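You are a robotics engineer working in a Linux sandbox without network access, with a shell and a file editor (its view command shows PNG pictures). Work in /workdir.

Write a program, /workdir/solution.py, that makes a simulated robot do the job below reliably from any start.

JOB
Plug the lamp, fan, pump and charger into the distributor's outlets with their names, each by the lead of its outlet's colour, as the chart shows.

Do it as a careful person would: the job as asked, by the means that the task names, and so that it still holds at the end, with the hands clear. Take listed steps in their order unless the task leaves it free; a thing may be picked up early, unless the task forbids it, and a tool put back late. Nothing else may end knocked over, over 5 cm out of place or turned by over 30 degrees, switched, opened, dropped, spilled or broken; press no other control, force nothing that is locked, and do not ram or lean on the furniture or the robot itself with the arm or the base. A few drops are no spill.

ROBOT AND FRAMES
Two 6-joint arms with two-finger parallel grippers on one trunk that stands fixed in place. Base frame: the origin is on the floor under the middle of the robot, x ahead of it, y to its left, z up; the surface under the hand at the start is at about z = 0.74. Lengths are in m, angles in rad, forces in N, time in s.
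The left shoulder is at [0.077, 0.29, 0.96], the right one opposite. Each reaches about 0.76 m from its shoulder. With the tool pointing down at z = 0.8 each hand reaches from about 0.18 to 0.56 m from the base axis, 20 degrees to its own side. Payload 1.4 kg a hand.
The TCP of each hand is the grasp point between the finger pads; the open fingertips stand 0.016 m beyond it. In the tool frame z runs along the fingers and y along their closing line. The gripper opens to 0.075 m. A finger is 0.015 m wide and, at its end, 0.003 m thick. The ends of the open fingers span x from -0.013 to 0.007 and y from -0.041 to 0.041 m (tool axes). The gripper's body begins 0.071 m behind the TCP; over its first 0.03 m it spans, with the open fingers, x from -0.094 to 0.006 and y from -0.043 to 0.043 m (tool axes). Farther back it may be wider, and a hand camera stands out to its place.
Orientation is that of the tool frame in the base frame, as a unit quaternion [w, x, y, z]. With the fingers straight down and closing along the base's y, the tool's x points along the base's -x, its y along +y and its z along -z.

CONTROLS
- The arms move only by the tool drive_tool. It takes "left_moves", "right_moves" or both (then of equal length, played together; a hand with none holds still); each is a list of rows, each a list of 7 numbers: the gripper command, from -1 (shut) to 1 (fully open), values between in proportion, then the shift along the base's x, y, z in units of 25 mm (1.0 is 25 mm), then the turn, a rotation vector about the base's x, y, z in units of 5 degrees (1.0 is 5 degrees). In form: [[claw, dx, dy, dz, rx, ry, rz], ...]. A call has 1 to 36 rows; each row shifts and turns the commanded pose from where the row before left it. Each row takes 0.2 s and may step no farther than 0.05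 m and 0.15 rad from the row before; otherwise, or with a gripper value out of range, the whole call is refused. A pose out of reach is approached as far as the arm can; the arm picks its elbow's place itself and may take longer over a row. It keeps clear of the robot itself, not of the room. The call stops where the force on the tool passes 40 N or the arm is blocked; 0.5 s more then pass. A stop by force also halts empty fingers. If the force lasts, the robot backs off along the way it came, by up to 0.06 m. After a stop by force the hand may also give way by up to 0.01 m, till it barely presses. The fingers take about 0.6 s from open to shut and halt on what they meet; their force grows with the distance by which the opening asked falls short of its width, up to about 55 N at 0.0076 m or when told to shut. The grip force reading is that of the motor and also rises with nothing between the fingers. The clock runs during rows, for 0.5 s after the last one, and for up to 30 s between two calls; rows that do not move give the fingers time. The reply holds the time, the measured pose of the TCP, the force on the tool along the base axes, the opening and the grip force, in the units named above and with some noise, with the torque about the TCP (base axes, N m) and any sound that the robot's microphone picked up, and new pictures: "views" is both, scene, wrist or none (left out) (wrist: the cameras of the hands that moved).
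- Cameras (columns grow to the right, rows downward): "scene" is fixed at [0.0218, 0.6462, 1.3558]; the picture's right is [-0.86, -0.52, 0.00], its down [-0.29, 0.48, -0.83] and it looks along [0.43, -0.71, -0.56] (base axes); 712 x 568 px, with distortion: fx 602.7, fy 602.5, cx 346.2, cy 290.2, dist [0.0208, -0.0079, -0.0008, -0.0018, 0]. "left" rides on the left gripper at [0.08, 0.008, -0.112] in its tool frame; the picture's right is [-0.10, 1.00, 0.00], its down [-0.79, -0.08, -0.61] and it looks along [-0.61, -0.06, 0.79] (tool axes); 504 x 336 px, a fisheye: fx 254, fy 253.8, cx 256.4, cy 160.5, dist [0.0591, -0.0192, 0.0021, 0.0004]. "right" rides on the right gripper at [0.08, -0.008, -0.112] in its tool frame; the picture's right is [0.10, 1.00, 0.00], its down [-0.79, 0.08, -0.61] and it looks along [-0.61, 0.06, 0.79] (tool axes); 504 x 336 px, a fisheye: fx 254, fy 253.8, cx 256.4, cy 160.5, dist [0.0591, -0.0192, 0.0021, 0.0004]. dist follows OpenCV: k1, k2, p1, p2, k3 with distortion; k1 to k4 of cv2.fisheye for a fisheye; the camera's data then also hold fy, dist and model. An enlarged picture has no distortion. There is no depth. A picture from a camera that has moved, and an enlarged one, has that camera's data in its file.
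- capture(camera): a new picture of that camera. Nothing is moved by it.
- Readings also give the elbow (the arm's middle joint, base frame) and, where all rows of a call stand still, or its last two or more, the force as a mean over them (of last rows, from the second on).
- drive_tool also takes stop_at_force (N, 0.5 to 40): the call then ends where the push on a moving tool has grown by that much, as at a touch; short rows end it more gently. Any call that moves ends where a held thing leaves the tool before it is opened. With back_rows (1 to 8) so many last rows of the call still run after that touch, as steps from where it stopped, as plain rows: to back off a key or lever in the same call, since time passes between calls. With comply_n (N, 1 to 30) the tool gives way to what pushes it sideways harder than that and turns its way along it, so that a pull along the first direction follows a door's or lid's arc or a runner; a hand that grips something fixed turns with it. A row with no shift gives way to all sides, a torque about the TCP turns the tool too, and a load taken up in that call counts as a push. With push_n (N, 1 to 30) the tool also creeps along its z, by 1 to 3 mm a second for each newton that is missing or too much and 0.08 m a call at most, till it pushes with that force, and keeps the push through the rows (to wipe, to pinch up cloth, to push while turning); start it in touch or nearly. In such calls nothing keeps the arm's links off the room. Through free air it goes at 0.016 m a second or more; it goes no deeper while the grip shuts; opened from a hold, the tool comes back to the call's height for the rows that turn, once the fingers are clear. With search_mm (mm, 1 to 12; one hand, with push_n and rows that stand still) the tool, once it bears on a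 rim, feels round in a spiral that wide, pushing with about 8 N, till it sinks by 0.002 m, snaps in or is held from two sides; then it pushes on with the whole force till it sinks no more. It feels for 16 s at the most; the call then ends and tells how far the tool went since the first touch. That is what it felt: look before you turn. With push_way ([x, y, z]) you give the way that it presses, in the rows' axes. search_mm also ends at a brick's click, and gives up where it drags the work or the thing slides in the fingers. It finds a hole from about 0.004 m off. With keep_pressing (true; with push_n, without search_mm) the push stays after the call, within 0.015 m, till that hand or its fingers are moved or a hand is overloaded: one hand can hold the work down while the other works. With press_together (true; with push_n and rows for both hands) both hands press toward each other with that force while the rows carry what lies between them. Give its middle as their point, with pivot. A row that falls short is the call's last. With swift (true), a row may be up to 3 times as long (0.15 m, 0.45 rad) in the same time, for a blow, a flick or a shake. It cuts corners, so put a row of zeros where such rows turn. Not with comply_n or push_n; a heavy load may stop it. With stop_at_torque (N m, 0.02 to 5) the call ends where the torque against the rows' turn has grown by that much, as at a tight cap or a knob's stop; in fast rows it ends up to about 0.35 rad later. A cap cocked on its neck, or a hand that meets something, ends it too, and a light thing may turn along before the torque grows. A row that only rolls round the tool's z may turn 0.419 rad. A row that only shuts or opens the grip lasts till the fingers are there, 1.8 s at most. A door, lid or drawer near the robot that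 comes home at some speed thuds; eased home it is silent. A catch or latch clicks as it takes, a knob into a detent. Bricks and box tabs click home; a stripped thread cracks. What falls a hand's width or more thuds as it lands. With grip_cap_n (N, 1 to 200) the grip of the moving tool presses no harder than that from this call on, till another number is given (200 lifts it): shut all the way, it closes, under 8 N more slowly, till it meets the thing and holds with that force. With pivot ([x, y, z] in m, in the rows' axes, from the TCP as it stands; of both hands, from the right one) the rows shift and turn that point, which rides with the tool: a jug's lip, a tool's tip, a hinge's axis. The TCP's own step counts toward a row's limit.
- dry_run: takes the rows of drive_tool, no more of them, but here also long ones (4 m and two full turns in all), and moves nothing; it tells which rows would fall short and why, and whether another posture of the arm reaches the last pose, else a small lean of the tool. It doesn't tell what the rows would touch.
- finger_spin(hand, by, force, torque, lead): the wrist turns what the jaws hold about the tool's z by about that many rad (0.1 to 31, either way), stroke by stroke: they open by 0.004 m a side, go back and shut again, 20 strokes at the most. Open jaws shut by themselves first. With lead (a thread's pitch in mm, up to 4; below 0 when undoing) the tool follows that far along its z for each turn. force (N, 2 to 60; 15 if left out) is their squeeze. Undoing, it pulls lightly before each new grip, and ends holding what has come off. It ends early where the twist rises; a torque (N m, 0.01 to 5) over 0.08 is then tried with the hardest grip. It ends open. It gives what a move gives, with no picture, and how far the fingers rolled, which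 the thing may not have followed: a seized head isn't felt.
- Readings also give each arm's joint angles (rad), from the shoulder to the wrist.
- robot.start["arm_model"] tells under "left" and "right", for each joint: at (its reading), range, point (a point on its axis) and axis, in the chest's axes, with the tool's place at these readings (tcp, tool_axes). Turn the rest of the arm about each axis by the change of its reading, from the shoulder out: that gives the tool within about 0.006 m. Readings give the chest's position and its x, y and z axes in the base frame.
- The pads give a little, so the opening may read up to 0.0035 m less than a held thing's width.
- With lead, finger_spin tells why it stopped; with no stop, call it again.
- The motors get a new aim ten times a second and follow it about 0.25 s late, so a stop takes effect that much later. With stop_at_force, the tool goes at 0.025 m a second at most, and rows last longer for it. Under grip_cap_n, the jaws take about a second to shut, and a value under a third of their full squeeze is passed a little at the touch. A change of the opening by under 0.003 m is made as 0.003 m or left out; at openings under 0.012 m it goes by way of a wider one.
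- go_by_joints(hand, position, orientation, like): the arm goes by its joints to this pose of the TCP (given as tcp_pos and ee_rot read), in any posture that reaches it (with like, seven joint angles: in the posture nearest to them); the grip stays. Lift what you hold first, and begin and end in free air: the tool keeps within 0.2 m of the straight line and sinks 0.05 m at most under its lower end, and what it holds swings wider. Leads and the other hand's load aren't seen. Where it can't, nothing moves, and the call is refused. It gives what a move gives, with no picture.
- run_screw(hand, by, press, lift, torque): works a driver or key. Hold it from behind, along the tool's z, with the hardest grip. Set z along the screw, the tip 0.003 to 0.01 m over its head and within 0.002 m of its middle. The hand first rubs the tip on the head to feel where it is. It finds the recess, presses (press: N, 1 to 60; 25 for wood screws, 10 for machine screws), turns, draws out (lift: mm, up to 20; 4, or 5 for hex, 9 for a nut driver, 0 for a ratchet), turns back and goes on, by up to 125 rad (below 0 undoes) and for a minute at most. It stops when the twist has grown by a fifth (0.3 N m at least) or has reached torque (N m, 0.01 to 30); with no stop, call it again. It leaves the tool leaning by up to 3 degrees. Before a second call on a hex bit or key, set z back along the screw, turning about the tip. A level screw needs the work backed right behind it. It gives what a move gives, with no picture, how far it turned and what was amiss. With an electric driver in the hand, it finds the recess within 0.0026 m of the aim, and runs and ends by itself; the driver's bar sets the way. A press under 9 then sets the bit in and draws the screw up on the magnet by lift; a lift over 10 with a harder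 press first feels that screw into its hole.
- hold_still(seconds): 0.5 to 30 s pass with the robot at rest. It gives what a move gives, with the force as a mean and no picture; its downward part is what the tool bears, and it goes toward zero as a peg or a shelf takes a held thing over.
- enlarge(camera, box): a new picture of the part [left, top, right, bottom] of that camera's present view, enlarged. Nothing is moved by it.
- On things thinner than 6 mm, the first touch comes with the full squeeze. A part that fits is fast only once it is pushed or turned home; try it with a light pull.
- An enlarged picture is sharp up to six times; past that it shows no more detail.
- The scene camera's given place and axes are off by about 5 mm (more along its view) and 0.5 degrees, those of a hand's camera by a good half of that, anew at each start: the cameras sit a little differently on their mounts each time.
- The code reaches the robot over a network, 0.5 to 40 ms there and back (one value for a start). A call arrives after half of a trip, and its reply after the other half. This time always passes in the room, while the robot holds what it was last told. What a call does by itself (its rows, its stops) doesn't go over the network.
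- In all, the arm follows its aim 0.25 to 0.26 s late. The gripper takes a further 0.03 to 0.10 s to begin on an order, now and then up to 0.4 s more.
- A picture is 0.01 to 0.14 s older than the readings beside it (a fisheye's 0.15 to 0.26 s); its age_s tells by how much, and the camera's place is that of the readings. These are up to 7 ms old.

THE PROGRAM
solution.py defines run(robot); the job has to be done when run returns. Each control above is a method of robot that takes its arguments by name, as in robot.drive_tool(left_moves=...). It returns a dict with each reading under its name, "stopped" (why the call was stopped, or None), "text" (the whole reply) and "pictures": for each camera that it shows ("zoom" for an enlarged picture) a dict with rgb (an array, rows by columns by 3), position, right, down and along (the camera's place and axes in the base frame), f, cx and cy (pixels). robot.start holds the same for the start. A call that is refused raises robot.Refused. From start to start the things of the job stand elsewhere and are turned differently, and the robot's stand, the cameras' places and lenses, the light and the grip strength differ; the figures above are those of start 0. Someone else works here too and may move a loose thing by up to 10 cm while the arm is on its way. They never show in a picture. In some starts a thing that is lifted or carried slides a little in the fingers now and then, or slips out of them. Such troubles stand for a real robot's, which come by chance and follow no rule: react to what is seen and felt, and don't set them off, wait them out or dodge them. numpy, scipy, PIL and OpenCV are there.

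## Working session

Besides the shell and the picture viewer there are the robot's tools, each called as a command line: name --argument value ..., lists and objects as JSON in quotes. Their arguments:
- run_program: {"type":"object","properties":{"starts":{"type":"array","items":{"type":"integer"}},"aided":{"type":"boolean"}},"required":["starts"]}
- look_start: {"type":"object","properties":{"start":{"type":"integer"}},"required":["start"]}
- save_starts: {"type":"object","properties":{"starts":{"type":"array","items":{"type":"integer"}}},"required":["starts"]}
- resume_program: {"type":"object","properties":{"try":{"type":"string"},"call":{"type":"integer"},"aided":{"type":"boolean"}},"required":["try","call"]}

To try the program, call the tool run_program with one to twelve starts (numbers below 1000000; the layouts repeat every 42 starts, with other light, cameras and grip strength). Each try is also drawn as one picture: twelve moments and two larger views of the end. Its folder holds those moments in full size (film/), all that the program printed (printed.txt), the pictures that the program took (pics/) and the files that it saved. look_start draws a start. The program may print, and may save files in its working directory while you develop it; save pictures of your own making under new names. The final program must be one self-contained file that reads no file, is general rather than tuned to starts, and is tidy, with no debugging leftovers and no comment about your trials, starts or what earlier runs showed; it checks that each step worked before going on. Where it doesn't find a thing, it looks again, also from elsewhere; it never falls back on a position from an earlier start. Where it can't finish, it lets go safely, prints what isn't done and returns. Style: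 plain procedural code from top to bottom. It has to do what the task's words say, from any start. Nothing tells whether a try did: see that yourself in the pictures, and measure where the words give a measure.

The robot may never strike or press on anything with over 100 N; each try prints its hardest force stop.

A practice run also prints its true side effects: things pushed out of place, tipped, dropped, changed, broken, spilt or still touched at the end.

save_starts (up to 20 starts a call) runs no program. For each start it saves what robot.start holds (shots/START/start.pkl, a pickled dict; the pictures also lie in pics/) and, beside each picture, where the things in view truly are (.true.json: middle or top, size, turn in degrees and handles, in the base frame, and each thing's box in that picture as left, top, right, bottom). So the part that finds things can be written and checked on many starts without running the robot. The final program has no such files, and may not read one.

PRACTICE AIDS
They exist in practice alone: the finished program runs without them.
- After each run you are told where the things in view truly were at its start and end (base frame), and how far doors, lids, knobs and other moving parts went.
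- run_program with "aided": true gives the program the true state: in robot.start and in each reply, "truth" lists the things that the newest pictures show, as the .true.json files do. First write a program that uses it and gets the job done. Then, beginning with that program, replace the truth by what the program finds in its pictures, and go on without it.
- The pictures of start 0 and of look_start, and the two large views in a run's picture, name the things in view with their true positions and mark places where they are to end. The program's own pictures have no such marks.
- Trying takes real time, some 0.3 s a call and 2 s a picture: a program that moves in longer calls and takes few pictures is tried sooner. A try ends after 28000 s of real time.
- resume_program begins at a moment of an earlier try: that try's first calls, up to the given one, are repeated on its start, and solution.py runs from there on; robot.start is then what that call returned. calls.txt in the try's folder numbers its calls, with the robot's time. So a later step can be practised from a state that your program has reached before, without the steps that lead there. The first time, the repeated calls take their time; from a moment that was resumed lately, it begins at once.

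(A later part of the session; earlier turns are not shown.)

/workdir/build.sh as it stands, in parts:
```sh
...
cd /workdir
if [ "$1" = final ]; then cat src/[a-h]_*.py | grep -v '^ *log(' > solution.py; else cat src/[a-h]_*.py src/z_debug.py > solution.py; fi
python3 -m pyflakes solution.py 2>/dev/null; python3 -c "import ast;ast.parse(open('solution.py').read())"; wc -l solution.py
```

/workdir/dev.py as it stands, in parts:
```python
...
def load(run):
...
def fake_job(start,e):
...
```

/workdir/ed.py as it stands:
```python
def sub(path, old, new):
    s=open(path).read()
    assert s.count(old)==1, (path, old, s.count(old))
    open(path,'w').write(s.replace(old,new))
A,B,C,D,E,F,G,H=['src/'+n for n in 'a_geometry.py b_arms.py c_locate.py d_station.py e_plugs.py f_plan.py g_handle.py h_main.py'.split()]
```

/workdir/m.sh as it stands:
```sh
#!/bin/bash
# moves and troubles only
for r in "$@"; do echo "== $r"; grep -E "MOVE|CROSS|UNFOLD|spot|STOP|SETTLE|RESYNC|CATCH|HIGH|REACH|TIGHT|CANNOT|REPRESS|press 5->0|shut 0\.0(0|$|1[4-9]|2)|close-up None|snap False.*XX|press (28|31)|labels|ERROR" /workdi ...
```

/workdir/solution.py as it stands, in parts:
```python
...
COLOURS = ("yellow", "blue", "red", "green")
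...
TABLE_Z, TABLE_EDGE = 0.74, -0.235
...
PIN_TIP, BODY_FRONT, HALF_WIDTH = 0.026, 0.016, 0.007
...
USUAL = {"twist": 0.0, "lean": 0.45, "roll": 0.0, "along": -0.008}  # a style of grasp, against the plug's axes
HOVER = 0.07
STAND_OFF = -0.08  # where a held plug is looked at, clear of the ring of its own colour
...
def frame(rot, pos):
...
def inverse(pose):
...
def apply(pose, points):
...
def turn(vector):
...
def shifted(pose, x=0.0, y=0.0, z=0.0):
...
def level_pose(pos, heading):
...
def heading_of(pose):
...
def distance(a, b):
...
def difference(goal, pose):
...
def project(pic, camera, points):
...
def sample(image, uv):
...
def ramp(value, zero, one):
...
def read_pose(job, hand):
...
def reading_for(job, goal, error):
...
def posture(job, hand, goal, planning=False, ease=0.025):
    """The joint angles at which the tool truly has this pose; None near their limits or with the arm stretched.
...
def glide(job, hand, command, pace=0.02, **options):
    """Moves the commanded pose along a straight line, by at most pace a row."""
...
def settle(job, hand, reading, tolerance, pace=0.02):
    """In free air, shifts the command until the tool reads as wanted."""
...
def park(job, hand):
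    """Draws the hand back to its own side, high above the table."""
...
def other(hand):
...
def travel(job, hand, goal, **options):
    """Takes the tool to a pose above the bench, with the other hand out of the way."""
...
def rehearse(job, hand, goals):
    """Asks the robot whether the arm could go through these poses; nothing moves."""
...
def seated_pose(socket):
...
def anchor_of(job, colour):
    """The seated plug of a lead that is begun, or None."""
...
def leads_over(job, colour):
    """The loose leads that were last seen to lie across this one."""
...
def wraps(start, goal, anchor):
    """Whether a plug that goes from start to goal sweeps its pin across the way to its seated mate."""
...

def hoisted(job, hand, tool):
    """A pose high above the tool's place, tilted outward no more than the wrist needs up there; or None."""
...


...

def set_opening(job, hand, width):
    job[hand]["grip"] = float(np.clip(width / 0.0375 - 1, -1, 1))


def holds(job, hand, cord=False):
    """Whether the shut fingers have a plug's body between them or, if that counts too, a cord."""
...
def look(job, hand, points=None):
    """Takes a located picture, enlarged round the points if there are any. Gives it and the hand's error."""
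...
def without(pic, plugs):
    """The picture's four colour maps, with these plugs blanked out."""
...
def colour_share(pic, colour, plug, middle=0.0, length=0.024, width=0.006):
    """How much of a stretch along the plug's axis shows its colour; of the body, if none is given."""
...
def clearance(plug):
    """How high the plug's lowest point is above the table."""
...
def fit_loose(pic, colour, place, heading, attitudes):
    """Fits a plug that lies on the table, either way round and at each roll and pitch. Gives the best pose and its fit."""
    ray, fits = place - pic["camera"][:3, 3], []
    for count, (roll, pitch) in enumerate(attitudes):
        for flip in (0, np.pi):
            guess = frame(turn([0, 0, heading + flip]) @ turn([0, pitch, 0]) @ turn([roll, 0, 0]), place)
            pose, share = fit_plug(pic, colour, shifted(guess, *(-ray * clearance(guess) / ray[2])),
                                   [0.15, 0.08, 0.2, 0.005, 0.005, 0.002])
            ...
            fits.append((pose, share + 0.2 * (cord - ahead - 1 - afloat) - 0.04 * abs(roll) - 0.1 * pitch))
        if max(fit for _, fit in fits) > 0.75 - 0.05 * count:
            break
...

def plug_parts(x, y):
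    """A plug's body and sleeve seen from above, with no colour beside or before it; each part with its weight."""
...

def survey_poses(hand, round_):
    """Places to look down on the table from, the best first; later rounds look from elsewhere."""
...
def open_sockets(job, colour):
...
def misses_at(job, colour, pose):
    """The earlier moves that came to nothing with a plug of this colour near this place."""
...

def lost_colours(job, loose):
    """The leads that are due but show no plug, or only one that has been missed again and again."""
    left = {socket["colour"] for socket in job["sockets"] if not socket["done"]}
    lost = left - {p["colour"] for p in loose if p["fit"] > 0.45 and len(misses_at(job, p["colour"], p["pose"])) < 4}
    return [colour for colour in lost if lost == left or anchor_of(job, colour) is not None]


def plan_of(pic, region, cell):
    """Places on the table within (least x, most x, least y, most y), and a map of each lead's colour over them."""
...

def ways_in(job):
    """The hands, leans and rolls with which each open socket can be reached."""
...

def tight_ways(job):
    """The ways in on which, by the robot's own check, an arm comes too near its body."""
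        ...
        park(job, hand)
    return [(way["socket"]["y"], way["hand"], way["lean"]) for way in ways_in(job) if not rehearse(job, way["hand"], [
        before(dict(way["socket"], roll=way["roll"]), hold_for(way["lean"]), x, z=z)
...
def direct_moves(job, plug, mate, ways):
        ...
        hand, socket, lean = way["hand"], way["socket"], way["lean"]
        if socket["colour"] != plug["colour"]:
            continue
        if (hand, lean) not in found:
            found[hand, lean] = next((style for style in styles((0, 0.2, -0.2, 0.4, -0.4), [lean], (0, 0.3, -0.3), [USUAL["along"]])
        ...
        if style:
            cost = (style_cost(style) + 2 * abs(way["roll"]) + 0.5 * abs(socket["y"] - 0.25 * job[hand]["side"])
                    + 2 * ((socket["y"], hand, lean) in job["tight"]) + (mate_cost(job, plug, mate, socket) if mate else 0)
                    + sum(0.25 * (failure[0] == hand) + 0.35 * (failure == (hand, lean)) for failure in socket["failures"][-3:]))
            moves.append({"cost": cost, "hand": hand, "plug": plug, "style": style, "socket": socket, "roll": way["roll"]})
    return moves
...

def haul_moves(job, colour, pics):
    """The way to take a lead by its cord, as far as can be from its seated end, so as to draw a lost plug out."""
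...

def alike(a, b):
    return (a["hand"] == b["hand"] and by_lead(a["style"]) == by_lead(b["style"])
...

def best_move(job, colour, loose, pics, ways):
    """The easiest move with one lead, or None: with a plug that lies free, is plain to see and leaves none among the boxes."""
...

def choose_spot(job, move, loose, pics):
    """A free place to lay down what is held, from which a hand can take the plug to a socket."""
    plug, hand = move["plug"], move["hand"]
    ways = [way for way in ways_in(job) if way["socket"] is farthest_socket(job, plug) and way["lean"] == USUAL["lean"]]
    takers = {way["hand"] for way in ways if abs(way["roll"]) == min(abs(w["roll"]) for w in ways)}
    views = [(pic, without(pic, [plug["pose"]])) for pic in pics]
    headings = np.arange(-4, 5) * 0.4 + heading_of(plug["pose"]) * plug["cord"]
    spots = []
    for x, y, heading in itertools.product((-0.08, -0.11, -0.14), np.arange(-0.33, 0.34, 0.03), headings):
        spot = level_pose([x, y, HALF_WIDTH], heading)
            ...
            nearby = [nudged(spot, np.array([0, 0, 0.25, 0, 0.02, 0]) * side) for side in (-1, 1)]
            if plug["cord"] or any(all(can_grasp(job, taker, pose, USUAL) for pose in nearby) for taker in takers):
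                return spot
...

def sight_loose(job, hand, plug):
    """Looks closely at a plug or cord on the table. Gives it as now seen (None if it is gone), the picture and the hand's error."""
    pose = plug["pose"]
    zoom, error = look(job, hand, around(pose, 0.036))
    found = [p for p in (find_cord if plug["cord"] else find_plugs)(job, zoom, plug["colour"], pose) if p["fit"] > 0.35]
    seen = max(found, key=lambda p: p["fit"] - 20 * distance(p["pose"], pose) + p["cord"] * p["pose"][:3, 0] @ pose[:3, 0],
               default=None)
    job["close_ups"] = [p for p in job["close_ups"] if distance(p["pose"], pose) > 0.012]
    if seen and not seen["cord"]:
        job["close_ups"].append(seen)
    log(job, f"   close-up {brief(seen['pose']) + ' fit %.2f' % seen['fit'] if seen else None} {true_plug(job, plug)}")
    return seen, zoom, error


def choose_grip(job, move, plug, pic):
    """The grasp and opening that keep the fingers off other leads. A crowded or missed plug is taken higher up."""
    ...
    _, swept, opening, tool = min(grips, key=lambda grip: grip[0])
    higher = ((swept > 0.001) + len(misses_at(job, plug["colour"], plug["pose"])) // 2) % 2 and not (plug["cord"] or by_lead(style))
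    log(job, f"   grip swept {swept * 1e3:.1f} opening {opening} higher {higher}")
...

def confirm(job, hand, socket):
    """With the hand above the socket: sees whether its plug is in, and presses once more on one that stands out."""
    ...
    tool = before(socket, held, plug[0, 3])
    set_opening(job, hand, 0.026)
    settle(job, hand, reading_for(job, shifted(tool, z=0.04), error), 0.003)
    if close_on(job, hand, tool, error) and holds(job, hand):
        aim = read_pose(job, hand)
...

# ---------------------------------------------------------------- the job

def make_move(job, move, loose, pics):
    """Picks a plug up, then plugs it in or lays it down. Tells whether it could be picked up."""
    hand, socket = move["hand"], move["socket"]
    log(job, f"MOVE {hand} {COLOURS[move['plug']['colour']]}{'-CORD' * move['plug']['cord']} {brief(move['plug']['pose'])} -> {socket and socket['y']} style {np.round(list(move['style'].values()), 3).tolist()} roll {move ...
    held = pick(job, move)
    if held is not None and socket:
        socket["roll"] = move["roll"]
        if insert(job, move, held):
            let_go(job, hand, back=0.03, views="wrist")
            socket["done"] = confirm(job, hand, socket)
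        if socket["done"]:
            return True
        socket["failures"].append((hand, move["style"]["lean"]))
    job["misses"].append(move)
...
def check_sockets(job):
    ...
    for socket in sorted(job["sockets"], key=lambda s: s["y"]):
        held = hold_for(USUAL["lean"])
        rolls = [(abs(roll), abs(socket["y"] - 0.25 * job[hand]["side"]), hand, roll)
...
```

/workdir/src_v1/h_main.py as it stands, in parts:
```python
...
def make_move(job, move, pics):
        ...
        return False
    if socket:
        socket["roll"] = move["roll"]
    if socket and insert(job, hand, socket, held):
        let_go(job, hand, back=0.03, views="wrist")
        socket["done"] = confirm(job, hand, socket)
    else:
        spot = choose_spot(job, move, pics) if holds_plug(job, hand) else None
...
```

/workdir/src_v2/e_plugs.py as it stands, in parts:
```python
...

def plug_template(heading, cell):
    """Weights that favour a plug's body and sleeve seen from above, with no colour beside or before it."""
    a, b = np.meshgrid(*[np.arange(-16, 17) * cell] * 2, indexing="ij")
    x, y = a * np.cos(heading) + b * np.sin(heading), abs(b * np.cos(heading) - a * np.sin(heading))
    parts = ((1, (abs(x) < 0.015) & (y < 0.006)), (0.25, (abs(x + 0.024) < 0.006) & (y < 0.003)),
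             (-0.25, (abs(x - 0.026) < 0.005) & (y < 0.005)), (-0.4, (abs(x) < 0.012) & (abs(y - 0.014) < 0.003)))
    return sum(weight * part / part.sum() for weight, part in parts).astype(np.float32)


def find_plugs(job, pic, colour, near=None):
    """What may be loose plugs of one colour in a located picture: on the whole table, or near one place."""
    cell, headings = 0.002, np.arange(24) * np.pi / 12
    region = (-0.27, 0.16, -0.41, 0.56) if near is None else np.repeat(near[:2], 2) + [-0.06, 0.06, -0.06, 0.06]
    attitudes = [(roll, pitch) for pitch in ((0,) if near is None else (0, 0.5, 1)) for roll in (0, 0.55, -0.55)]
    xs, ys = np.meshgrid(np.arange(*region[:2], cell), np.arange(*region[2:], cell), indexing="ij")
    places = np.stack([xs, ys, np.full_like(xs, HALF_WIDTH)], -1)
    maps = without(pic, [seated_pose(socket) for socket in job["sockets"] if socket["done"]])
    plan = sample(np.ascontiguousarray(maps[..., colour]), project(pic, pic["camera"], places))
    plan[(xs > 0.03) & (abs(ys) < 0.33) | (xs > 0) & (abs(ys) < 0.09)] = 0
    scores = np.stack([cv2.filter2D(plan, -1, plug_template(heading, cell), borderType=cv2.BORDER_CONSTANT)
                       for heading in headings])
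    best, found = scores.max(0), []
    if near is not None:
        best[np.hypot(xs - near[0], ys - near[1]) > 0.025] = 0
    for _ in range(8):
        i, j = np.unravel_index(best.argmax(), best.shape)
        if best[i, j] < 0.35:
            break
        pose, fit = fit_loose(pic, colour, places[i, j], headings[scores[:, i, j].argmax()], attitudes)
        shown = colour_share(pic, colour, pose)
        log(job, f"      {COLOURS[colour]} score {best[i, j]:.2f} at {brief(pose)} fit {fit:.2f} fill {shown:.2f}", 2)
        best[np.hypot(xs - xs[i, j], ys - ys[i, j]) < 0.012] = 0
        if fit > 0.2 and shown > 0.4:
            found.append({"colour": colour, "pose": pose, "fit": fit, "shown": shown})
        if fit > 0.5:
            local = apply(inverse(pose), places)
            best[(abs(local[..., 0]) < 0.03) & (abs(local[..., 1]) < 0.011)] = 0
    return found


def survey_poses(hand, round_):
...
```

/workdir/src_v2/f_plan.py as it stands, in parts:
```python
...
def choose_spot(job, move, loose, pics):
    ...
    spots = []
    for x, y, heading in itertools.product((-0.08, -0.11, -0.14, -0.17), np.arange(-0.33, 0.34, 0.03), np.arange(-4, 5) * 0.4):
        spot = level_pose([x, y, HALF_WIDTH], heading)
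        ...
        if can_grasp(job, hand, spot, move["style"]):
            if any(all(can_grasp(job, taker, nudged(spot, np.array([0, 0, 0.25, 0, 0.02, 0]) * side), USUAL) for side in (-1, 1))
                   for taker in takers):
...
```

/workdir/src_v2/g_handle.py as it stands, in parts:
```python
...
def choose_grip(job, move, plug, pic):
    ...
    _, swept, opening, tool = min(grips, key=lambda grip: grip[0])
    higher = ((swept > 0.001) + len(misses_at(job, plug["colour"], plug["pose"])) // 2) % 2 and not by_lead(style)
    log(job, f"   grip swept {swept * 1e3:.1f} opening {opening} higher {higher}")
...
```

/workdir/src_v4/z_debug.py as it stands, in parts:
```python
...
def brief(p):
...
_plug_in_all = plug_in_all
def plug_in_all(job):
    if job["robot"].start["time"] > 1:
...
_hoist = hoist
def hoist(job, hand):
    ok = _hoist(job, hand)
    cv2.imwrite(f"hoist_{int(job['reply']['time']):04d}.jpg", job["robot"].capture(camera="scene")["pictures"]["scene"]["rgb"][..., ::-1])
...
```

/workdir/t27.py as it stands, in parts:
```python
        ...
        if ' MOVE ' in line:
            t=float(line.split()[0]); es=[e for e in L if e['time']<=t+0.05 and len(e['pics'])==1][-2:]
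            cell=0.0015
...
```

View /workdir/v/a.png

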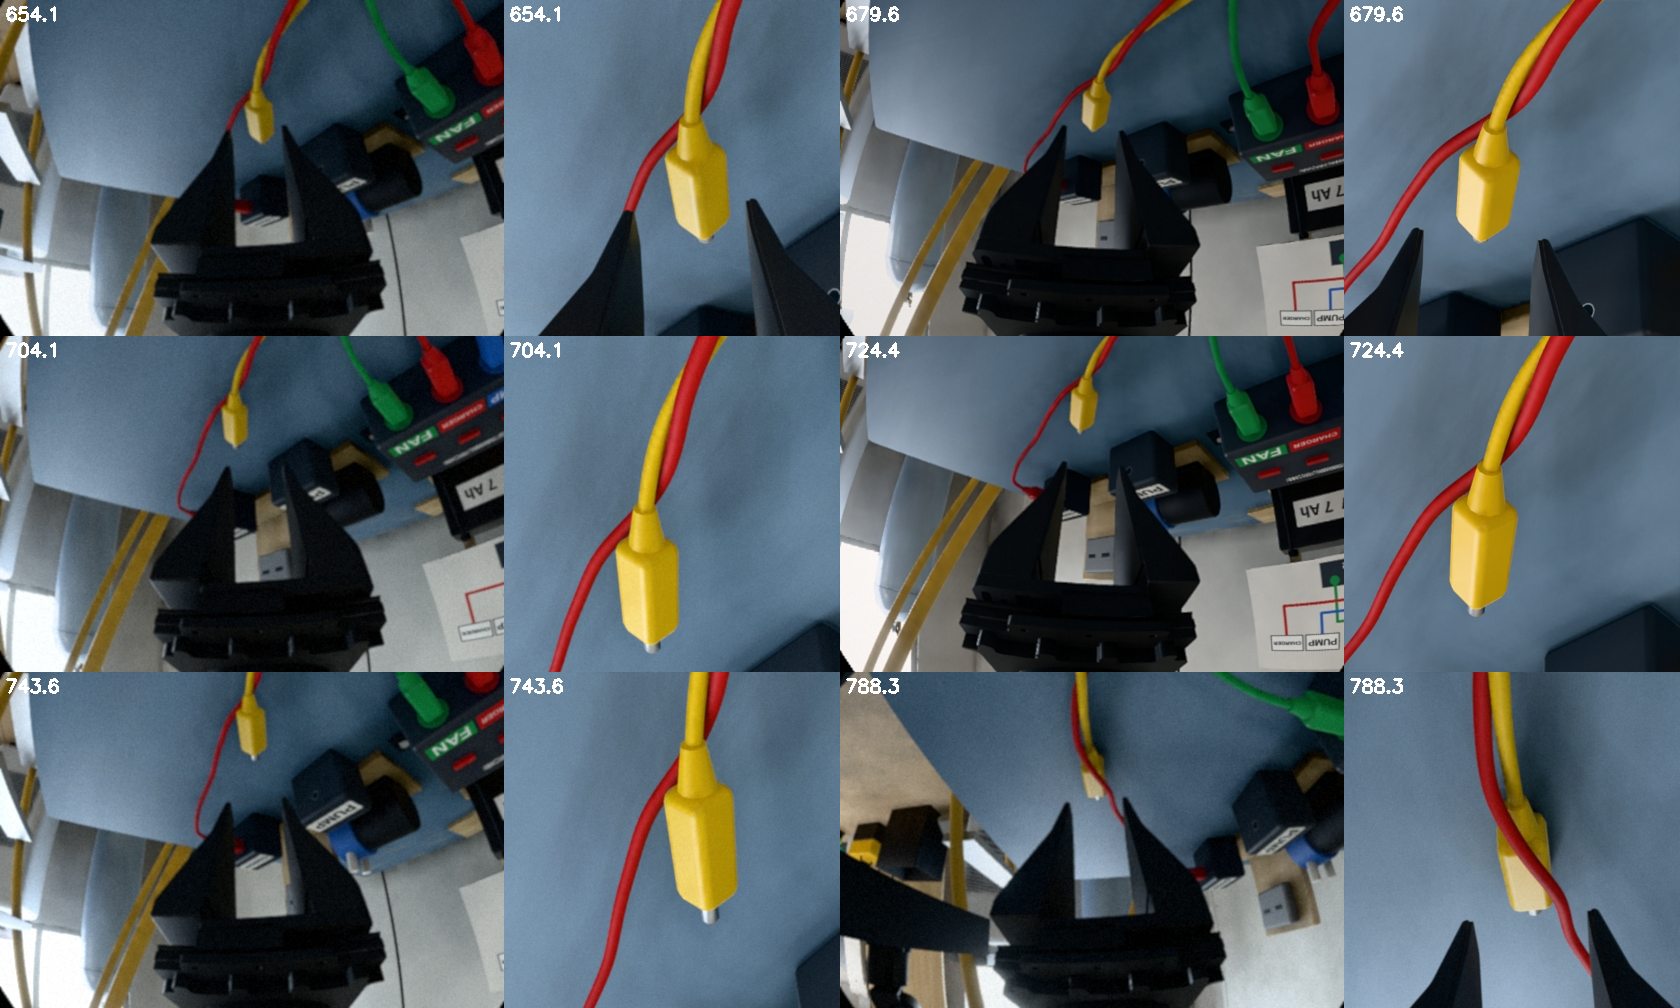

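```bash
cd /workdir && cp -r src src_v5 && python3 - <<'EOF'
from ed import *
def cut(path, a, b, new):
    s=open(path).read(); i=s.index(a); j=s.index(b,i)
    open(path,'w').write(s[:i]+new+s[j:])

cut(B,'def hoisted(','def set_opening','''def hoist(job, hand, tool, side):
    """Lifts a lead by one end till it hangs free of all else, a lead's length to one side of the tool's next pose.

    On the way down to that pose it is then laid out straight.
    """
    place = np.array([-0.07, np.clip(tool[1, 3] + 0.36 * side, -0.28, 0.28), 0])
    outward = place - apply(job["bench"], job[hand]["points"][0])
    axis = np.cross(outward, [0, 0, 1]) / np.linalg.norm(outward[:2])
    for z, tilt, spin in itertools.product((0.52, 0.47, 0.42), (0.8, 1.1, 0.5, 1.4), (0, 0.5, -0.5)):
        top = frame(turn(tilt * axis) @ turn([0, 0, spin]) @ tool[:3, :3], place + [0, 0, z])
        if posture(job, hand, top, True) is not None and rehearse(job, hand, [top]):
            log(job, f"   HOIST {np.round(top[:3, 3], 3)} {tilt} {spin}")
            return travel(job, hand, top, rest=8)
    log(job, "   HOIST none")
    return True


def carry(job, move, place, tool, **options):
    """Takes the held plug to a place: clear of the row of sockets, or high up where its cord could wind round it."""
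    hand, start, anchor = move["hand"], move["plug"]["pose"], anchor_of(job, move["plug"]["colour"])
    if move.pop("hoist", False):
        ends = [socket["y"] for socket in open_sockets(job, move["plug"]["colour"])]
        side = np.sign(np.mean(ends) - move["socket"]["y"] if move["socket"] else start[1, 3] - place[1, 3])
        return hoist(job, hand, tool, side) and travel(job, hand, tool, lift=0.02, **options)
    if anchor is not None and wraps(start, place, anchor):
        log(job, "   HIGH carry")
        return travel(job, hand, tool, lift=0.12, **options)
    bow = np.clip((start[0, 3] + place[0, 3]) / 2 + 0.15, 0, 0.1) * ramp(abs(start[1, 3] - place[1, 3]), 0.05, 0.25)
    return travel(job, hand, tool, bow=bow, **options)


''')

# plugs: no cords; raised plugs
cut(E,'def plug_parts','def survey_poses','''def plug_template(heading, cell):
    """A plug's body and sleeve seen from above, with no colour beside or before it."""
    a, b = np.meshgrid(*[np.arange(-16, 17) * cell] * 2, indexing="ij")
    x, y = a * np.cos(heading) + b * np.sin(heading), abs(b * np.cos(heading) - a * np.sin(heading))
    parts = ((1, (abs(x) < 0.015) & (y < 0.006)), (0.25, (abs(x + 0.024) < 0.006) & (y < 0.003)),
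             (-0.25, (abs(x - 0.026) < 0.005) & (y < 0.005)), (-0.4, (abs(x) < 0.012) & (abs(y - 0.014) < 0.003)))
    return sum(weight * part / part.sum() for weight, part in parts).astype(np.float32)


def scan(job, pic, colour, near):
    """Matches a plug's shape against the table's plan, all over or near a pose. Gives the places, scores and headings."""
    cell, headings = 0.002, np.arange(24) * np.pi / 12
    region = (-0.27, 0.16, -0.41, 0.56) if near is None else np.repeat(near[:2, 3], 2) + [-0.06, 0.06, -0.06, 0.06]
    xs, ys = np.meshgrid(np.arange(*region[:2], cell), np.arange(*region[2:], cell), indexing="ij")
    places = np.stack([xs, ys, np.full_like(xs, HALF_WIDTH if near is None else near[2, 3])], -1)
    maps = without(pic, [seated_pose(socket) for socket in job["sockets"] if socket["done"]])
    plan = sample(np.ascontiguousarray(maps[..., colour]), project(pic, pic["camera"], places))
    plan[(xs > 0.03) & (abs(ys) < 0.33) | (xs > 0) & (abs(ys) < 0.09)] = 0
    scores = [cv2.filter2D(plan, -1, plug_template(heading, cell), borderType=cv2.BORDER_CONSTANT) for heading in headings]
    best = np.max(scores, 0)
    if near is not None:
        best[np.hypot(xs - near[0, 3], ys - near[1, 3]) > 0.03] = 0
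    return places, best, headings[np.argmax(scores, 0)]


def find_plugs(job, pic, colour, near=None):
    """What may be loose plugs of one colour in a located picture: on the whole table, or near one pose."""
    rests = [(0, 0)] if near is None else [(0, 0), (0, 0.016), (0.5, 0), (1, 0), (0.3, 0.03)]
    attitudes = [(roll, pitch, height) for pitch, height in rests for roll in (0, 0.55, -0.55)]
    places, best, headings = scan(job, pic, colour, near)
    found = []
    for _ in range(8 if near is None else 5):
        at = np.unravel_index(best.argmax(), best.shape)
        if best[at] < 0.35:
            break
        pose, fit = fit_loose(pic, colour, places[at], headings[at], attitudes)
        shown = colour_share(pic, colour, pose)
        log(job, f"      {COLOURS[colour]} score {best[at]:.2f} at {brief(pose)} fit {fit:.2f} fill {shown:.2f}", 2)
        best[np.linalg.norm(places - places[at], axis=2) < 0.012] = 0
        if fit > 0.2 and shown > 0.4 and pose[0, 3] > TABLE_EDGE - 0.005:
            found.append({"colour": colour, "pose": pose, "fit": fit, "shown": shown})
        if fit > 0.5:
            local = apply(inverse(pose), places)
            best[(abs(local[..., 0]) < 0.03) & (abs(local[..., 1]) < 0.011)] = 0
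    return found


''')
sub(E,'''    """Fits a plug that lies on the table, either way round and at each roll and pitch. Gives the best pose and its fit."""''',
'''    """Fits a loose plug, either way round and at each roll, pitch and height. Gives the best pose and its fit."""''')
sub(E,'for count, (roll, pitch) in enumerate(attitudes):','for count, (roll, pitch, height) in enumerate(attitudes):')
sub(E,'shifted(guess, *(-ray * clearance(guess) / ray[2]))','shifted(guess, *(ray * (height - clearance(guess)) / ray[2]))')
sub(E,'if max(fit for _, fit in fits) > 0.75 - 0.05 * count:','if max(fit for _, fit in fits) > max(0.75 - 0.05 * count, 0.45):')
cut(E,'def lost_colours','def plan_of','''def lost_colours(job, loose):
    """The leads that are due but show no plug, or only one that has been missed again and again."""
    left = {socket["colour"] for socket in job["sockets"] if not socket["done"]}
    lost = left - {p["colour"] for p in loose if p["fit"] > 0.45 and len(misses_at(job, p["colour"], p["pose"])) < 3}
    return [colour for colour in lost if lost == left or anchor_of(job, colour) is not None]


''')

cut(F,'def haul_moves','def alike','''def unplug_moves(job, colour):
    """The ways to take a lead's seated plug out again, so as to hoist the lead and lay its lost end down afresh."""
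    socket = next(socket for socket in job["sockets"] if socket["colour"] == colour and socket["done"])
    plug = {"colour": colour, "pose": level_pose([-0.1, socket["y"], HALF_WIDTH], 0)}
    moves = [{"cost": 3.5 + way_cost(job, way), "hand": way["hand"], "plug": plug, "style": dict(USUAL, lean=way["lean"]),
              "socket": socket, "roll": way["roll"], "hoist": True} for way in ways_in(job, [socket])]
    return [dict(move, cost=move["cost"] + sum(alike(move, miss) for miss in misses_at(job, colour, plug["pose"]))) for move in moves]


''')
cut(F,'def ways_in','def tight_ways','''def ways_in(job, sockets):
    """The hands, leans and rolls with which these sockets can be reached."""
    ways = [{"hand": hand, "socket": socket, "lean": lean, "roll": roll_for(job, hand, socket, hold_for(lean), True)}
            for socket in sockets for hand in HANDS for lean in (0.45, 0.55, 0.35)]
    return [way for way in ways if way["roll"] is not None]


def way_cost(job, way):
    hand, socket, lean = way["hand"], way["socket"], way["lean"]
    return (2 * abs(way["roll"]) + 0.5 * abs(socket["y"] - 0.25 * job[hand]["side"]) + 2 * ((socket["y"], hand, lean) in job["tight"])
            + sum(0.25 * (failure[0] == hand) + 0.35 * (failure == (hand, lean)) for failure in socket["failures"][-3:]))


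''')
sub(F,'for way in ways_in(job) if not rehearse','for way in ways_in(job, job["sockets"]) if not rehearse')
sub(F,'''        if socket["colour"] != plug["colour"]:
            continue
''','')
cut(F,'            cost = (style_cost(style) + 2','            moves.append({"cost": cost, "hand"','''            cost = style_cost(style) + way_cost(job, way) + (mate_cost(job, plug, mate, socket) if mate else 0)
''')
cut(F,'def best_move','def choose_spot','''def barred(job, plug):
    """Whether a lead that is plugged in may lie over this one, although their places do not cross."""
    own = [socket["y"] for socket in open_sockets(job, plug["colour"])]
    sides = [[np.sign(y - np.clip(y, min(own), max(own))) for y in (plug["pose"][1, 3], a["y"], b["y"])]
             for a, b in zip(job["sockets"][::2], job["sockets"][1::2]) if a["done"] and b["done"]]
    return any(abs(sum(three)) == 3 for three in sides)


def lead_moves(job, colour, loose, pics):
    """The moves with one lead. A plug that lies free, is plain to see and leaves none among the boxes costs least."""
    own, begun = [plug for plug in loose if plug["colour"] == colour], anchor_of(job, colour) is not None
    ways, untried = ways_in(job, open_sockets(job, colour)), all(miss["plug"]["colour"] != colour for miss in job["misses"])
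    moves = unplug_moves(job, colour) if begun and colour in lost_colours(job, loose) else []
    for plug in own:
        mate = next((p for p in own if p is not plug), None)
        views = [(pic, without(pic, [plug["pose"]])) for pic in pics]
        crowded = clutter(views, plug["pose"], np.arange(-0.016, 0.006, 0.002), np.r_[0.011:0.02:0.002, -0.019:-0.01:0.002])
        misses = misses_at(job, colour, plug["pose"])
        cost = 3 * crowded + 2 * (1 - plug["shown"]) + 3 * ramp(plug["fit"], 0.55, 0.3) + 0.7 * len(misses)
        cost += 1.5 * ramp(mate["pose"][0, 3], -0.09, 0) if mate else 0
        options = direct_moves(job, plug, mate, ways)
        if misses or min((move["cost"] for move in options), default=np.inf) > (2.2 if mate and untried else 9):
            options += relay_moves(job, plug, pics)
        hoists = not (begun or leads_over(job, colour)) and (mate is None or barred(job, plug))
        moves += [dict(move, hoist=hoists, cost=move["cost"] + cost + 1.5 * sum(alike(move, miss) for miss in misses))
                  for move in options]
    return moves


def farthest_socket(job, plug):
    return max(open_sockets(job, plug["colour"]), key=lambda socket: abs(socket["y"] - plug["pose"][1, 3]))


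def wait_cost(job, colour, loose):
    """A loose lead waits while it lies under another or would bury one. Of two woven leads, the longer way waits."""
    way = {p["colour"]: abs(farthest_socket(job, p)["y"] - p["pose"][1, 3]) for p in loose}
    tops = leads_over(job, colour)
    waits = any(colour not in leads_over(job, top) or way.get(top, 1) < way.get(colour, 1) for top in tops)
    return 2.5 * buries(job, colour, loose) + (4 if waits else -len(tops))


def choose_move(job, loose, pics):
    """The cheapest move whose grasp the robot finds within reach; a lead that is begun comes first."""
    ranked = []
    for colour in {socket["colour"] for socket in job["sockets"] if not socket["done"]}:
        base, weight = (wait_cost(job, colour, loose), 0.3) if anchor_of(job, colour) is None else (-5, 1)
        ranked += [(base + weight * move["cost"], move) for move in lead_moves(job, colour, loose, pics)]
    for _, move in sorted(ranked, key=lambda item: item[0]):
        tool = grasp_pose(move["plug"]["pose"], move["style"])
        park(job, other(move["hand"]))
        if (move["socket"] and move["socket"]["done"]) or rehearse(job, move["hand"], [shifted(tool, z=HOVER), tool]):
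            return move
        log(job, f"   TIGHT pick {move['hand']} {COLOURS[move['plug']['colour']]} {list(move['style'].values())}")
    return None


def spot_cost(job, plug, spot):
    """A plug is best laid down near its socket, turned so that its cord lies easy."""
    anchor = anchor_of(job, plug["colour"])
    if anchor is not None and not 0.1 < distance(spot, anchor) < 0.3:
        return np.inf
    easy = 0 if anchor is None else 0.8 * np.sign(spot[1, 3] - anchor[1, 3])
    return ((1.5 if anchor is None else 3) * abs(spot[1, 3] - farthest_socket(job, plug)["y"]) + 0.4 * abs(heading_of(spot) - easy)
            + 0.5 * distance(spot, plug["pose"]) + len(misses_at(job, plug["colour"], spot)))


''')
sub(F,'''[way for way in ways_in(job) if way["socket"] is farthest_socket(job, plug) and way["lean"] == USUAL["lean"]]''','''[way for way in ways_in(job, [farthest_socket(job, plug)]) if way["lean"] == USUAL["lean"]]''')
sub(F,'''    headings = np.arange(-4, 5) * 0.4 + heading_of(plug["pose"]) * plug["cord"]
''','')
sub(F,'np.arange(-0.33, 0.34, 0.03), headings):','np.arange(-0.33, 0.34, 0.03), np.arange(-4, 5) * 0.4):')
sub(F,'if plug["cord"] or any(all(can','if any(all(can')

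cut(G,'def sight_loose','def choose_grip','''def sight_loose(job, hand, plug):
    """Looks closely at a loose plug. Gives it as now seen (None if it is gone), the picture and the hand's error."""
    pose = plug["pose"]
    zoom, error = look(job, hand, around(pose, 0.036))
    found = [p for p in find_plugs(job, zoom, plug["colour"], pose) if p["fit"] > 0.35]
    seen = max(found, key=lambda p: p["fit"] - 20 * distance(p["pose"], pose), default=None)
    job["close_ups"] = [p for p in job["close_ups"] if distance(p["pose"], pose) > 0.012] + [seen] * bool(seen)
    log(job, f"   close-up {brief(seen['pose']) + ' fit %.2f' % seen['fit'] if seen else None} {true_plug(job, plug)}")
    return seen, zoom, error


''')
sub(G,'''% 2 and not (plug["cord"] or by_lead(style))''','''% 2 and not by_lead(style)''')
cut(G,'def confirm','# ---------------------------------------------------------------- the job','''def grip_seated(job, hand, socket, plug, held, error):
    """From above the socket, takes hold of the plug that sits in it. Tells whether it is held."""
    tool = before(socket, held, plug[0, 3])
    set_opening(job, hand, 0.026)
    settle(job, hand, reading_for(job, shifted(tool, z=0.04), error), 0.003)
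    return close_on(job, hand, tool, error) and holds(job, hand)


def confirm(job, hand, socket):
    """With the hand above the socket: sees whether its plug is in, and presses once more on one that stands out."""
    plug, error = sight_socket(job, hand, socket)
    if plug is None or plug[0, 3] > -BODY_FRONT - 0.0013:
        return plug is not None
    log(job, "   REPRESS")
    held = squared(hold_for(USUAL["lean"]), job[hand]["middle"])
    if grip_seated(job, hand, socket, plug, held, error):
        aim = read_pose(job, hand)
        push_home(job, hand, aim, difference(job[hand]["command"], aim), held, [24])
    let_go(job, hand, back=0.03, views="wrist")
    plug = sight_socket(job, hand, socket)[0]
    return plug is not None and plug[0, 3] > -BODY_FRONT - 0.004


def hover(job, hand, socket, held):
    set_opening(job, hand, 0.026)
    return travel(job, hand, before(socket, held, -0.046, z=0.065), views="wrist")


def unplug(job, move):
    """Draws a seated plug straight out. Gives its pose in the tool's axes, or None with the hand empty."""
    hand, socket = move["hand"], move["socket"]
    held = squared(hold_for(move["style"]["lean"]), job[hand]["middle"])
    if not hover(job, hand, socket, held):
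        return None
    plug, error = sight_socket(job, hand, socket)
    socket["done"] = plug is not None
    if socket["done"] and grip_seated(job, hand, socket, plug, held, error):
        socket["done"] = False
        glide(job, hand, shifted(job[hand]["command"], *(-0.05 * job["bench"][0, :3])), 0.004, rest=0)
        glide(job, hand, shifted(job[hand]["command"], z=0.06), rest=0)
    if not holds(job, hand):
        let_go(job, hand, back=0.03)
        return None
    return held


''')
sub(H,'''{'-CORD' * move['plug']['cord']}''','''{'-UNPLUG' * bool(socket and socket['done'])}''')
sub(H,'''    held = pick(job, move)
    if held is not None and socket:
        socket["roll"] = move["roll"]
''','''    if socket:
        socket["roll"] = move["roll"]
    unplugs = socket and socket["done"]
    held = unplug(job, move) if unplugs else pick(job, move)
    if held is not None and socket:
''')
sub(H,'''        if socket["done"]:
            return True
''','''        if socket["done"]:
            return not unplugs
''')
sub(H,'''            set_opening(job, hand, 0.026)
            if travel(job, hand, before(dict(socket, roll=roll), held, -0.046, z=0.065), views="wrist"):
''','''            if hover(job, hand, dict(socket, roll=roll), held):
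''')
sub('src/z_debug.py','''def hoist(job, hand):
    ok = _hoist(job, hand)''','''def hoist(job, hand, *a):
    ok = _hoist(job, hand, *a)''')
EOF
./build.sh; grep -n 'cord"\]\|ways_in(job)' solution.py; sed -i 's/grep -E "MOVE|/grep -E "MOVE|HOIST|/' m.sh; sed -i "s/ if e\['time'\]<=t+0.05 and len(e\['pics'\])==1\]/ if e['time']<=t+0.05 and len(e['pics'])==1 and e['pics'][0].get('model')=='fisheye']/" t27.py; grep -n "REPRESS" -B3 -A6 runs/023_start13/log.txt | grep -v "locate\|score" | cut -c1-170 | head -20
```

```text
1658 solution.py
1792-1330.2    socket 0.29 (-17.9,288.3,36.4 h4.1 p-1.5) share 0.95 fill 1.00 TRUE [0.467, 0.198, 0.776] yaw -86.0 tilt 89
1793:1330.2    REPRESS
1794-1337.0    down miss [-0.4 -1.  -9.6]
1795-1338.6    shut 0.0
1798-1342.8    socket 0.29 (-18.9,288.9,35.8 h2.4 p1.6) share 0.85 fill 0.98 TRUE [0.466, 0.199, 0.775] yaw -87.0 tilt 92
--
2626-1625.3    socket 0.29 (-19.5,288.5,35.7 h3.6 p1.6) share 0.91 fill 1.00 TRUE [0.466, 0.198, 0.775] yaw -85.0 tilt 93
2627:1625.3    REPRESS
2628-1631.0    down miss [-1.  -1.  -8.3]
2629-1632.5    shut 0.0
2632-1636.7    socket 0.29 (-19.4,288.9,35.8 h2.2 p1.8) share 0.85 fill 1.00 TRUE [0.466, 0.199, 0.775] yaw -87.0 tilt 93Traceback (most recent call last):
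  File "<stdin>", line 218, in <module>
  File "<stdin>", line 3, in cut
ValueError: substring not found
```

```bash
cd /workdir && cat >> ed.py <<'EOF'
def cut(path, a, b, new):
    s=open(path).read(); i=s.index(a); j=s.index(b,i) if b else len(s)
    open(path,'w').write(s[:i]+new+s[j:])
EOF
python3 - <<'EOF'
from ed import *
cut(G,'def confirm',None,'''def grip_seated(job, hand, socket, plug, held, error):
    """From above the socket, takes hold of the plug that sits in it. Tells whether it is held."""
    tool = before(socket, held, plug[0, 3])
    set_opening(job, hand, 0.026)
    settle(job, hand, reading_for(job, shifted(tool, z=0.04), error), 0.003)
    return close_on(job, hand, tool, error) and holds(job, hand)


def confirm(job, hand, socket, lean):
    """With the hand above the socket: sees whether its plug is in, and presses once more on one that stands out."""
    plug, error = sight_socket(job, hand, socket)
    if plug is None or plug[0, 3] > -BODY_FRONT - 0.0013:
        return plug is not None
    log(job, "   REPRESS")
    held = squared(hold_for(lean), job[hand]["middle"])
    if grip_seated(job, hand, socket, plug, held, error):
        aim = read_pose(job, hand)
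        push_home(job, hand, aim, difference(job[hand]["command"], aim), held, [24])
    let_go(job, hand, back=0.03, views="wrist")
    plug = sight_socket(job, hand, socket)[0]
    return plug is not None and plug[0, 3] > -BODY_FRONT - 0.004


def hover(job, hand, socket, lean):
    set_opening(job, hand, 0.026)
    return travel(job, hand, before(socket, hold_for(lean), -0.046, z=0.065), views="wrist")


def unplug(job, move):
    """Draws a seated plug straight out. Gives its pose in the tool's axes, or None with the hand empty."""
    hand, socket, lean = move["hand"], move["socket"], move["style"]["lean"]
    if not hover(job, hand, socket, lean):
        return None
    held = squared(hold_for(lean), job[hand]["middle"])
    plug, error = sight_socket(job, hand, socket)
    socket["done"] = plug is not None
    if socket["done"] and grip_seated(job, hand, socket, plug, held, error):
        socket["done"] = False
        glide(job, hand, shifted(job[hand]["command"], *(-0.05 * job["bench"][0, :3])), 0.004, rest=0)
        glide(job, hand, shifted(job[hand]["command"], z=0.06), rest=0)
    if not holds(job, hand):
        let_go(job, hand, back=0.03)
        return None
    return held


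''')
sub(H,'''{'-CORD' * move['plug']['cord']}''','''{'-UNPLUG' * bool(socket and socket['done'])}''')
sub(H,'''    held = pick(job, move)
    if held is not None and socket:
        socket["roll"] = move["roll"]
''','''    if socket:
        socket["roll"] = move["roll"]
    unplugs = socket and socket["done"]
    held = unplug(job, move) if unplugs else pick(job, move)
    if held is not None and socket:
''')
sub(H,'''confirm(job, hand, socket)
        if socket["done"]:
            return True
''','''confirm(job, hand, socket, move["style"]["lean"])
        if socket["done"]:
            return not unplugs
''')
sub(H,'Tells whether it could be picked up."""','Tells whether a loose plug was picked up."""')
cut(H,'        held = hold_for(USUAL["lean"])','def plug_in_all','''        way = min(ways_in(job, [socket]), key=lambda way: way_cost(job, way), default=None)
        if way:
            socket["roll"] = way["roll"]
            if hover(job, way["hand"], socket, way["lean"]):
                socket["done"] = confirm(job, way["hand"], socket, way["lean"])


''')
sub(F,'''    return (2 * abs(way["roll"]) + 0.5 * abs(socket["y"] - 0.25 * job[hand]["side"]) + 2 * ((socket["y"], hand, lean) in job["tight"])
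''','''    return (2 * abs(way["roll"]) + 3 * socket["done"] * abs(way["roll"] - socket["roll"])
            + 0.5 * abs(socket["y"] - 0.25 * job[hand]["side"]) + 2 * ((socket["y"], hand, lean) in job["tight"])
''')
sub('src/z_debug.py','''def hoist(job, hand):
    ok = _hoist(job, hand)''','''def hoist(job, hand, *a):
    ok = _hoist(job, hand, *a)''')
EOF
./build.sh; grep -n 'cord"\]\|ways_in(job)' solution.py; python3 -m pyflakes solution.py | head
cat > t34.py <<'EOF'
# hoist tops that are reachable
import dev,sys
from dev import *
LAY=pickle.load(open('layouts.pkl','rb'))
L=load('015_start1'); socks=L[20]['sockets']
dev.rehearse=lambda *a:True
dev.travel=lambda job,hand,top,**k: print(np.round(posture(job,hand,top),1),end=' ')
dev.log=lambda j,w,l=1: print(w,end=' ')
for s in (0,13,22):
    b,plugs=LAY[s]; st=pickle.load(open(f'shots/{s}/start.pkl','rb'))
    job=fake_job(s,dict(reply=st,bench=b,sockets=[dict(k,done=False,failures=[],roll=0) for k in socks]))
    for w in ways_in(job,job['sockets']):
        if w['lean']!=0.45: continue
        k=w['socket']; print(s,w['hand'],k['y'],w['roll'],end='')
        hoist(job,w['hand'],before(dict(k,roll=w['roll']),hold_for(.45),STAND_OFF,z=.05),np.sign(np.mean([q['y'] for q in open_sockets(job,k['colour'])])-k['y'])); print()
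EOF
python3 t34.py
```

```text
1686 solution.py
0 left 0.06 0   HOIST [-0.07  0.28  0.52] 0.8 0 [ 0.1 -0.4  1.4  0.8  1.6  0.1] 
0 right 0.06 0   HOIST [-0.07  0.28  0.52] 1.4 0.5 [ 1.1  0.7  0.8 -0.2  1.8  0.5] 
0 left 0.29 0   HOIST [-0.07 -0.07  0.52] 0.8 -0.5 [0.8 0.3 0.8 0.8 1.8 0.4] 
0 left 0.02 0   HOIST [-0.07 -0.28  0.52] 1.4 -0.5 [ 1.   0.7  0.7 -0.1  1.8  0.5] 
0 right 0.02 0   HOIST [-0.07 -0.28  0.52] 0.8 0 [ 0.1 -0.3  1.4  0.8  1.6  0. ] 
0 left -0.17 -0.4   HOIST [-0.07   0.194  0.52 ] 0.8 0 [ 0.  -0.4  1.6  0.6  1.1  0.5] 
0 right -0.17 0   HOIST [-0.07  0.19  0.52] 1.1 0.5 [1.  0.4 0.9 0.3 1.8 0.4] 
0 left -0.02 0   HOIST [-0.07 -0.28  0.52] 1.4 -0.5 [ 1.   0.7  0.7 -0.1  1.8  0.5] 
0 right -0.02 0   HOIST [-0.07 -0.28  0.52] 0.8 0 [ 0.1 -0.3  1.4  0.8  1.6  0. ] 
0 right -0.29 0   HOIST [-0.07  0.07  0.52] 0.8 0.5 [0.9 0.3 0.7 0.8 1.7 0.3] 
0 left -0.06 0   HOIST [-0.07  0.28  0.52] 0.8 0 [ 0.1 -0.4  1.4  0.8  1.6  0.1] 
0 right -0.06 0   HOIST [-0.07  0.28  0.52] 1.4 0.5 [ 1.1  0.7  0.8 -0.2  1.8  0.5] 
0 left 0.17 0   HOIST [-0.07 -0.19  0.52] 1.1 -0.5 [1.  0.5 0.9 0.3 1.8 0.5] 
0 right 0.17 0.4   HOIST [-0.07  -0.194  0.52 ] 0.8 0 [ 0.1 -0.3  1.5  0.6  1.1  0.3] 
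13 left 0.06 0   HOIST [-0.07  0.28  0.52] 0.8 0 [ 0.5 -0.3  1.3  0.8  1.8  0.4] 
13 right 0.06 0   HOIST [-0.07  0.28  0.52] 1.1 0 [1.  0.4 0.9 0.5 2.  0.9] 
13 left 0.29 0   HOIST [-0.07 -0.07  0.52] 1.1 -0.5 [1.  0.4 0.9 0.3 1.8 0.4] 
13 right 0.29 0.4   HOIST [-0.07  -0.074  0.52 ] 0.8 0 [ 0.1 -0.4  1.6  0.6  1.1  0.4] 
13 left 0.02 -0.2   HOIST none 
13 right 0.02 0   HOIST [-0.07 -0.28  0.52] 0.8 0 [-0.3 -0.3  1.4  0.8  1.4 -0.3] 
13 right -0.17 0   HOIST [-0.07  0.19  0.52] 0.8 0.5 [0.9 0.3 0.8 0.8 1.8 0.3] 
13 left -0.02 -0.2   HOIST none 
13 right -0.02 0   HOIST [-0.07 -0.28  0.52] 0.8 0 [-0.3 -0.3  1.4  0.8  1.4 -0.3] 
13 right -0.29 0   HOIST [-0.07  0.07  0.52] 0.8 0 [ 0.7 -0.   1.1  0.9  1.9  0.6] 
13 left -0.06 -0.4   HOIST [-0.07  0.28  0.52] 0.8 0 [ 0.2 -0.4  1.6  0.5  1.2  0.5] 
13 right -0.06 0   HOIST [-0.07  0.28  0.52] 1.1 0 [1.  0.4 0.9 0.5 2.  0.9] 
13 left 0.17 0   HOIST [-0.07 -0.19  0.47] 1.4 0 [ 1.1  0.8  0.7 -0.   2.   1. ] 
13 right 0.17 0   HOIST [-0.07 -0.19  0.52] 0.8 0 [-0.  -0.4  1.4  0.8  1.6 -0. ] 
22 right 0.06 0   HOIST [-0.07  0.28  0.52] 1.1 0 [0.5 0.3 0.9 0.6 2.1 1.2] 
22 right 0.29 0.2   HOIST [-0.07  -0.072  0.52 ] 0.8 0 [-0.2 -0.6  1.6  0.9  1.6  0.6] 
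22 right 0.02 0   HOIST [-0.07 -0.28  0.52] 0.8 0 [-1.2 -0.6  1.5  1.1  1.3 -0.3] 
22 right -0.17 -0.55   HOIST [-0.07   0.195  0.52 ] 1.1 0.5 [0.6 0.3 0.7 1.  2.5 0.6] 
22 right -0.02 0   HOIST [-0.07 -0.28  0.52] 0.8 0 [-1.2 -0.6  1.5  1.1  1.3 -0.3] 
22 right -0.06 0   HOIST [-0.07  0.28  0.52] 1.1 0 [0.5 0.3 0.9 0.6 2.1 1.2] 
22 right 0.17 0   HOIST [-0.07 -0.19  0.52] 0.8 0 [-0.6 -0.7  1.5  1.1  1.7  0.2] 
python3.13: No module named pyflakes
```

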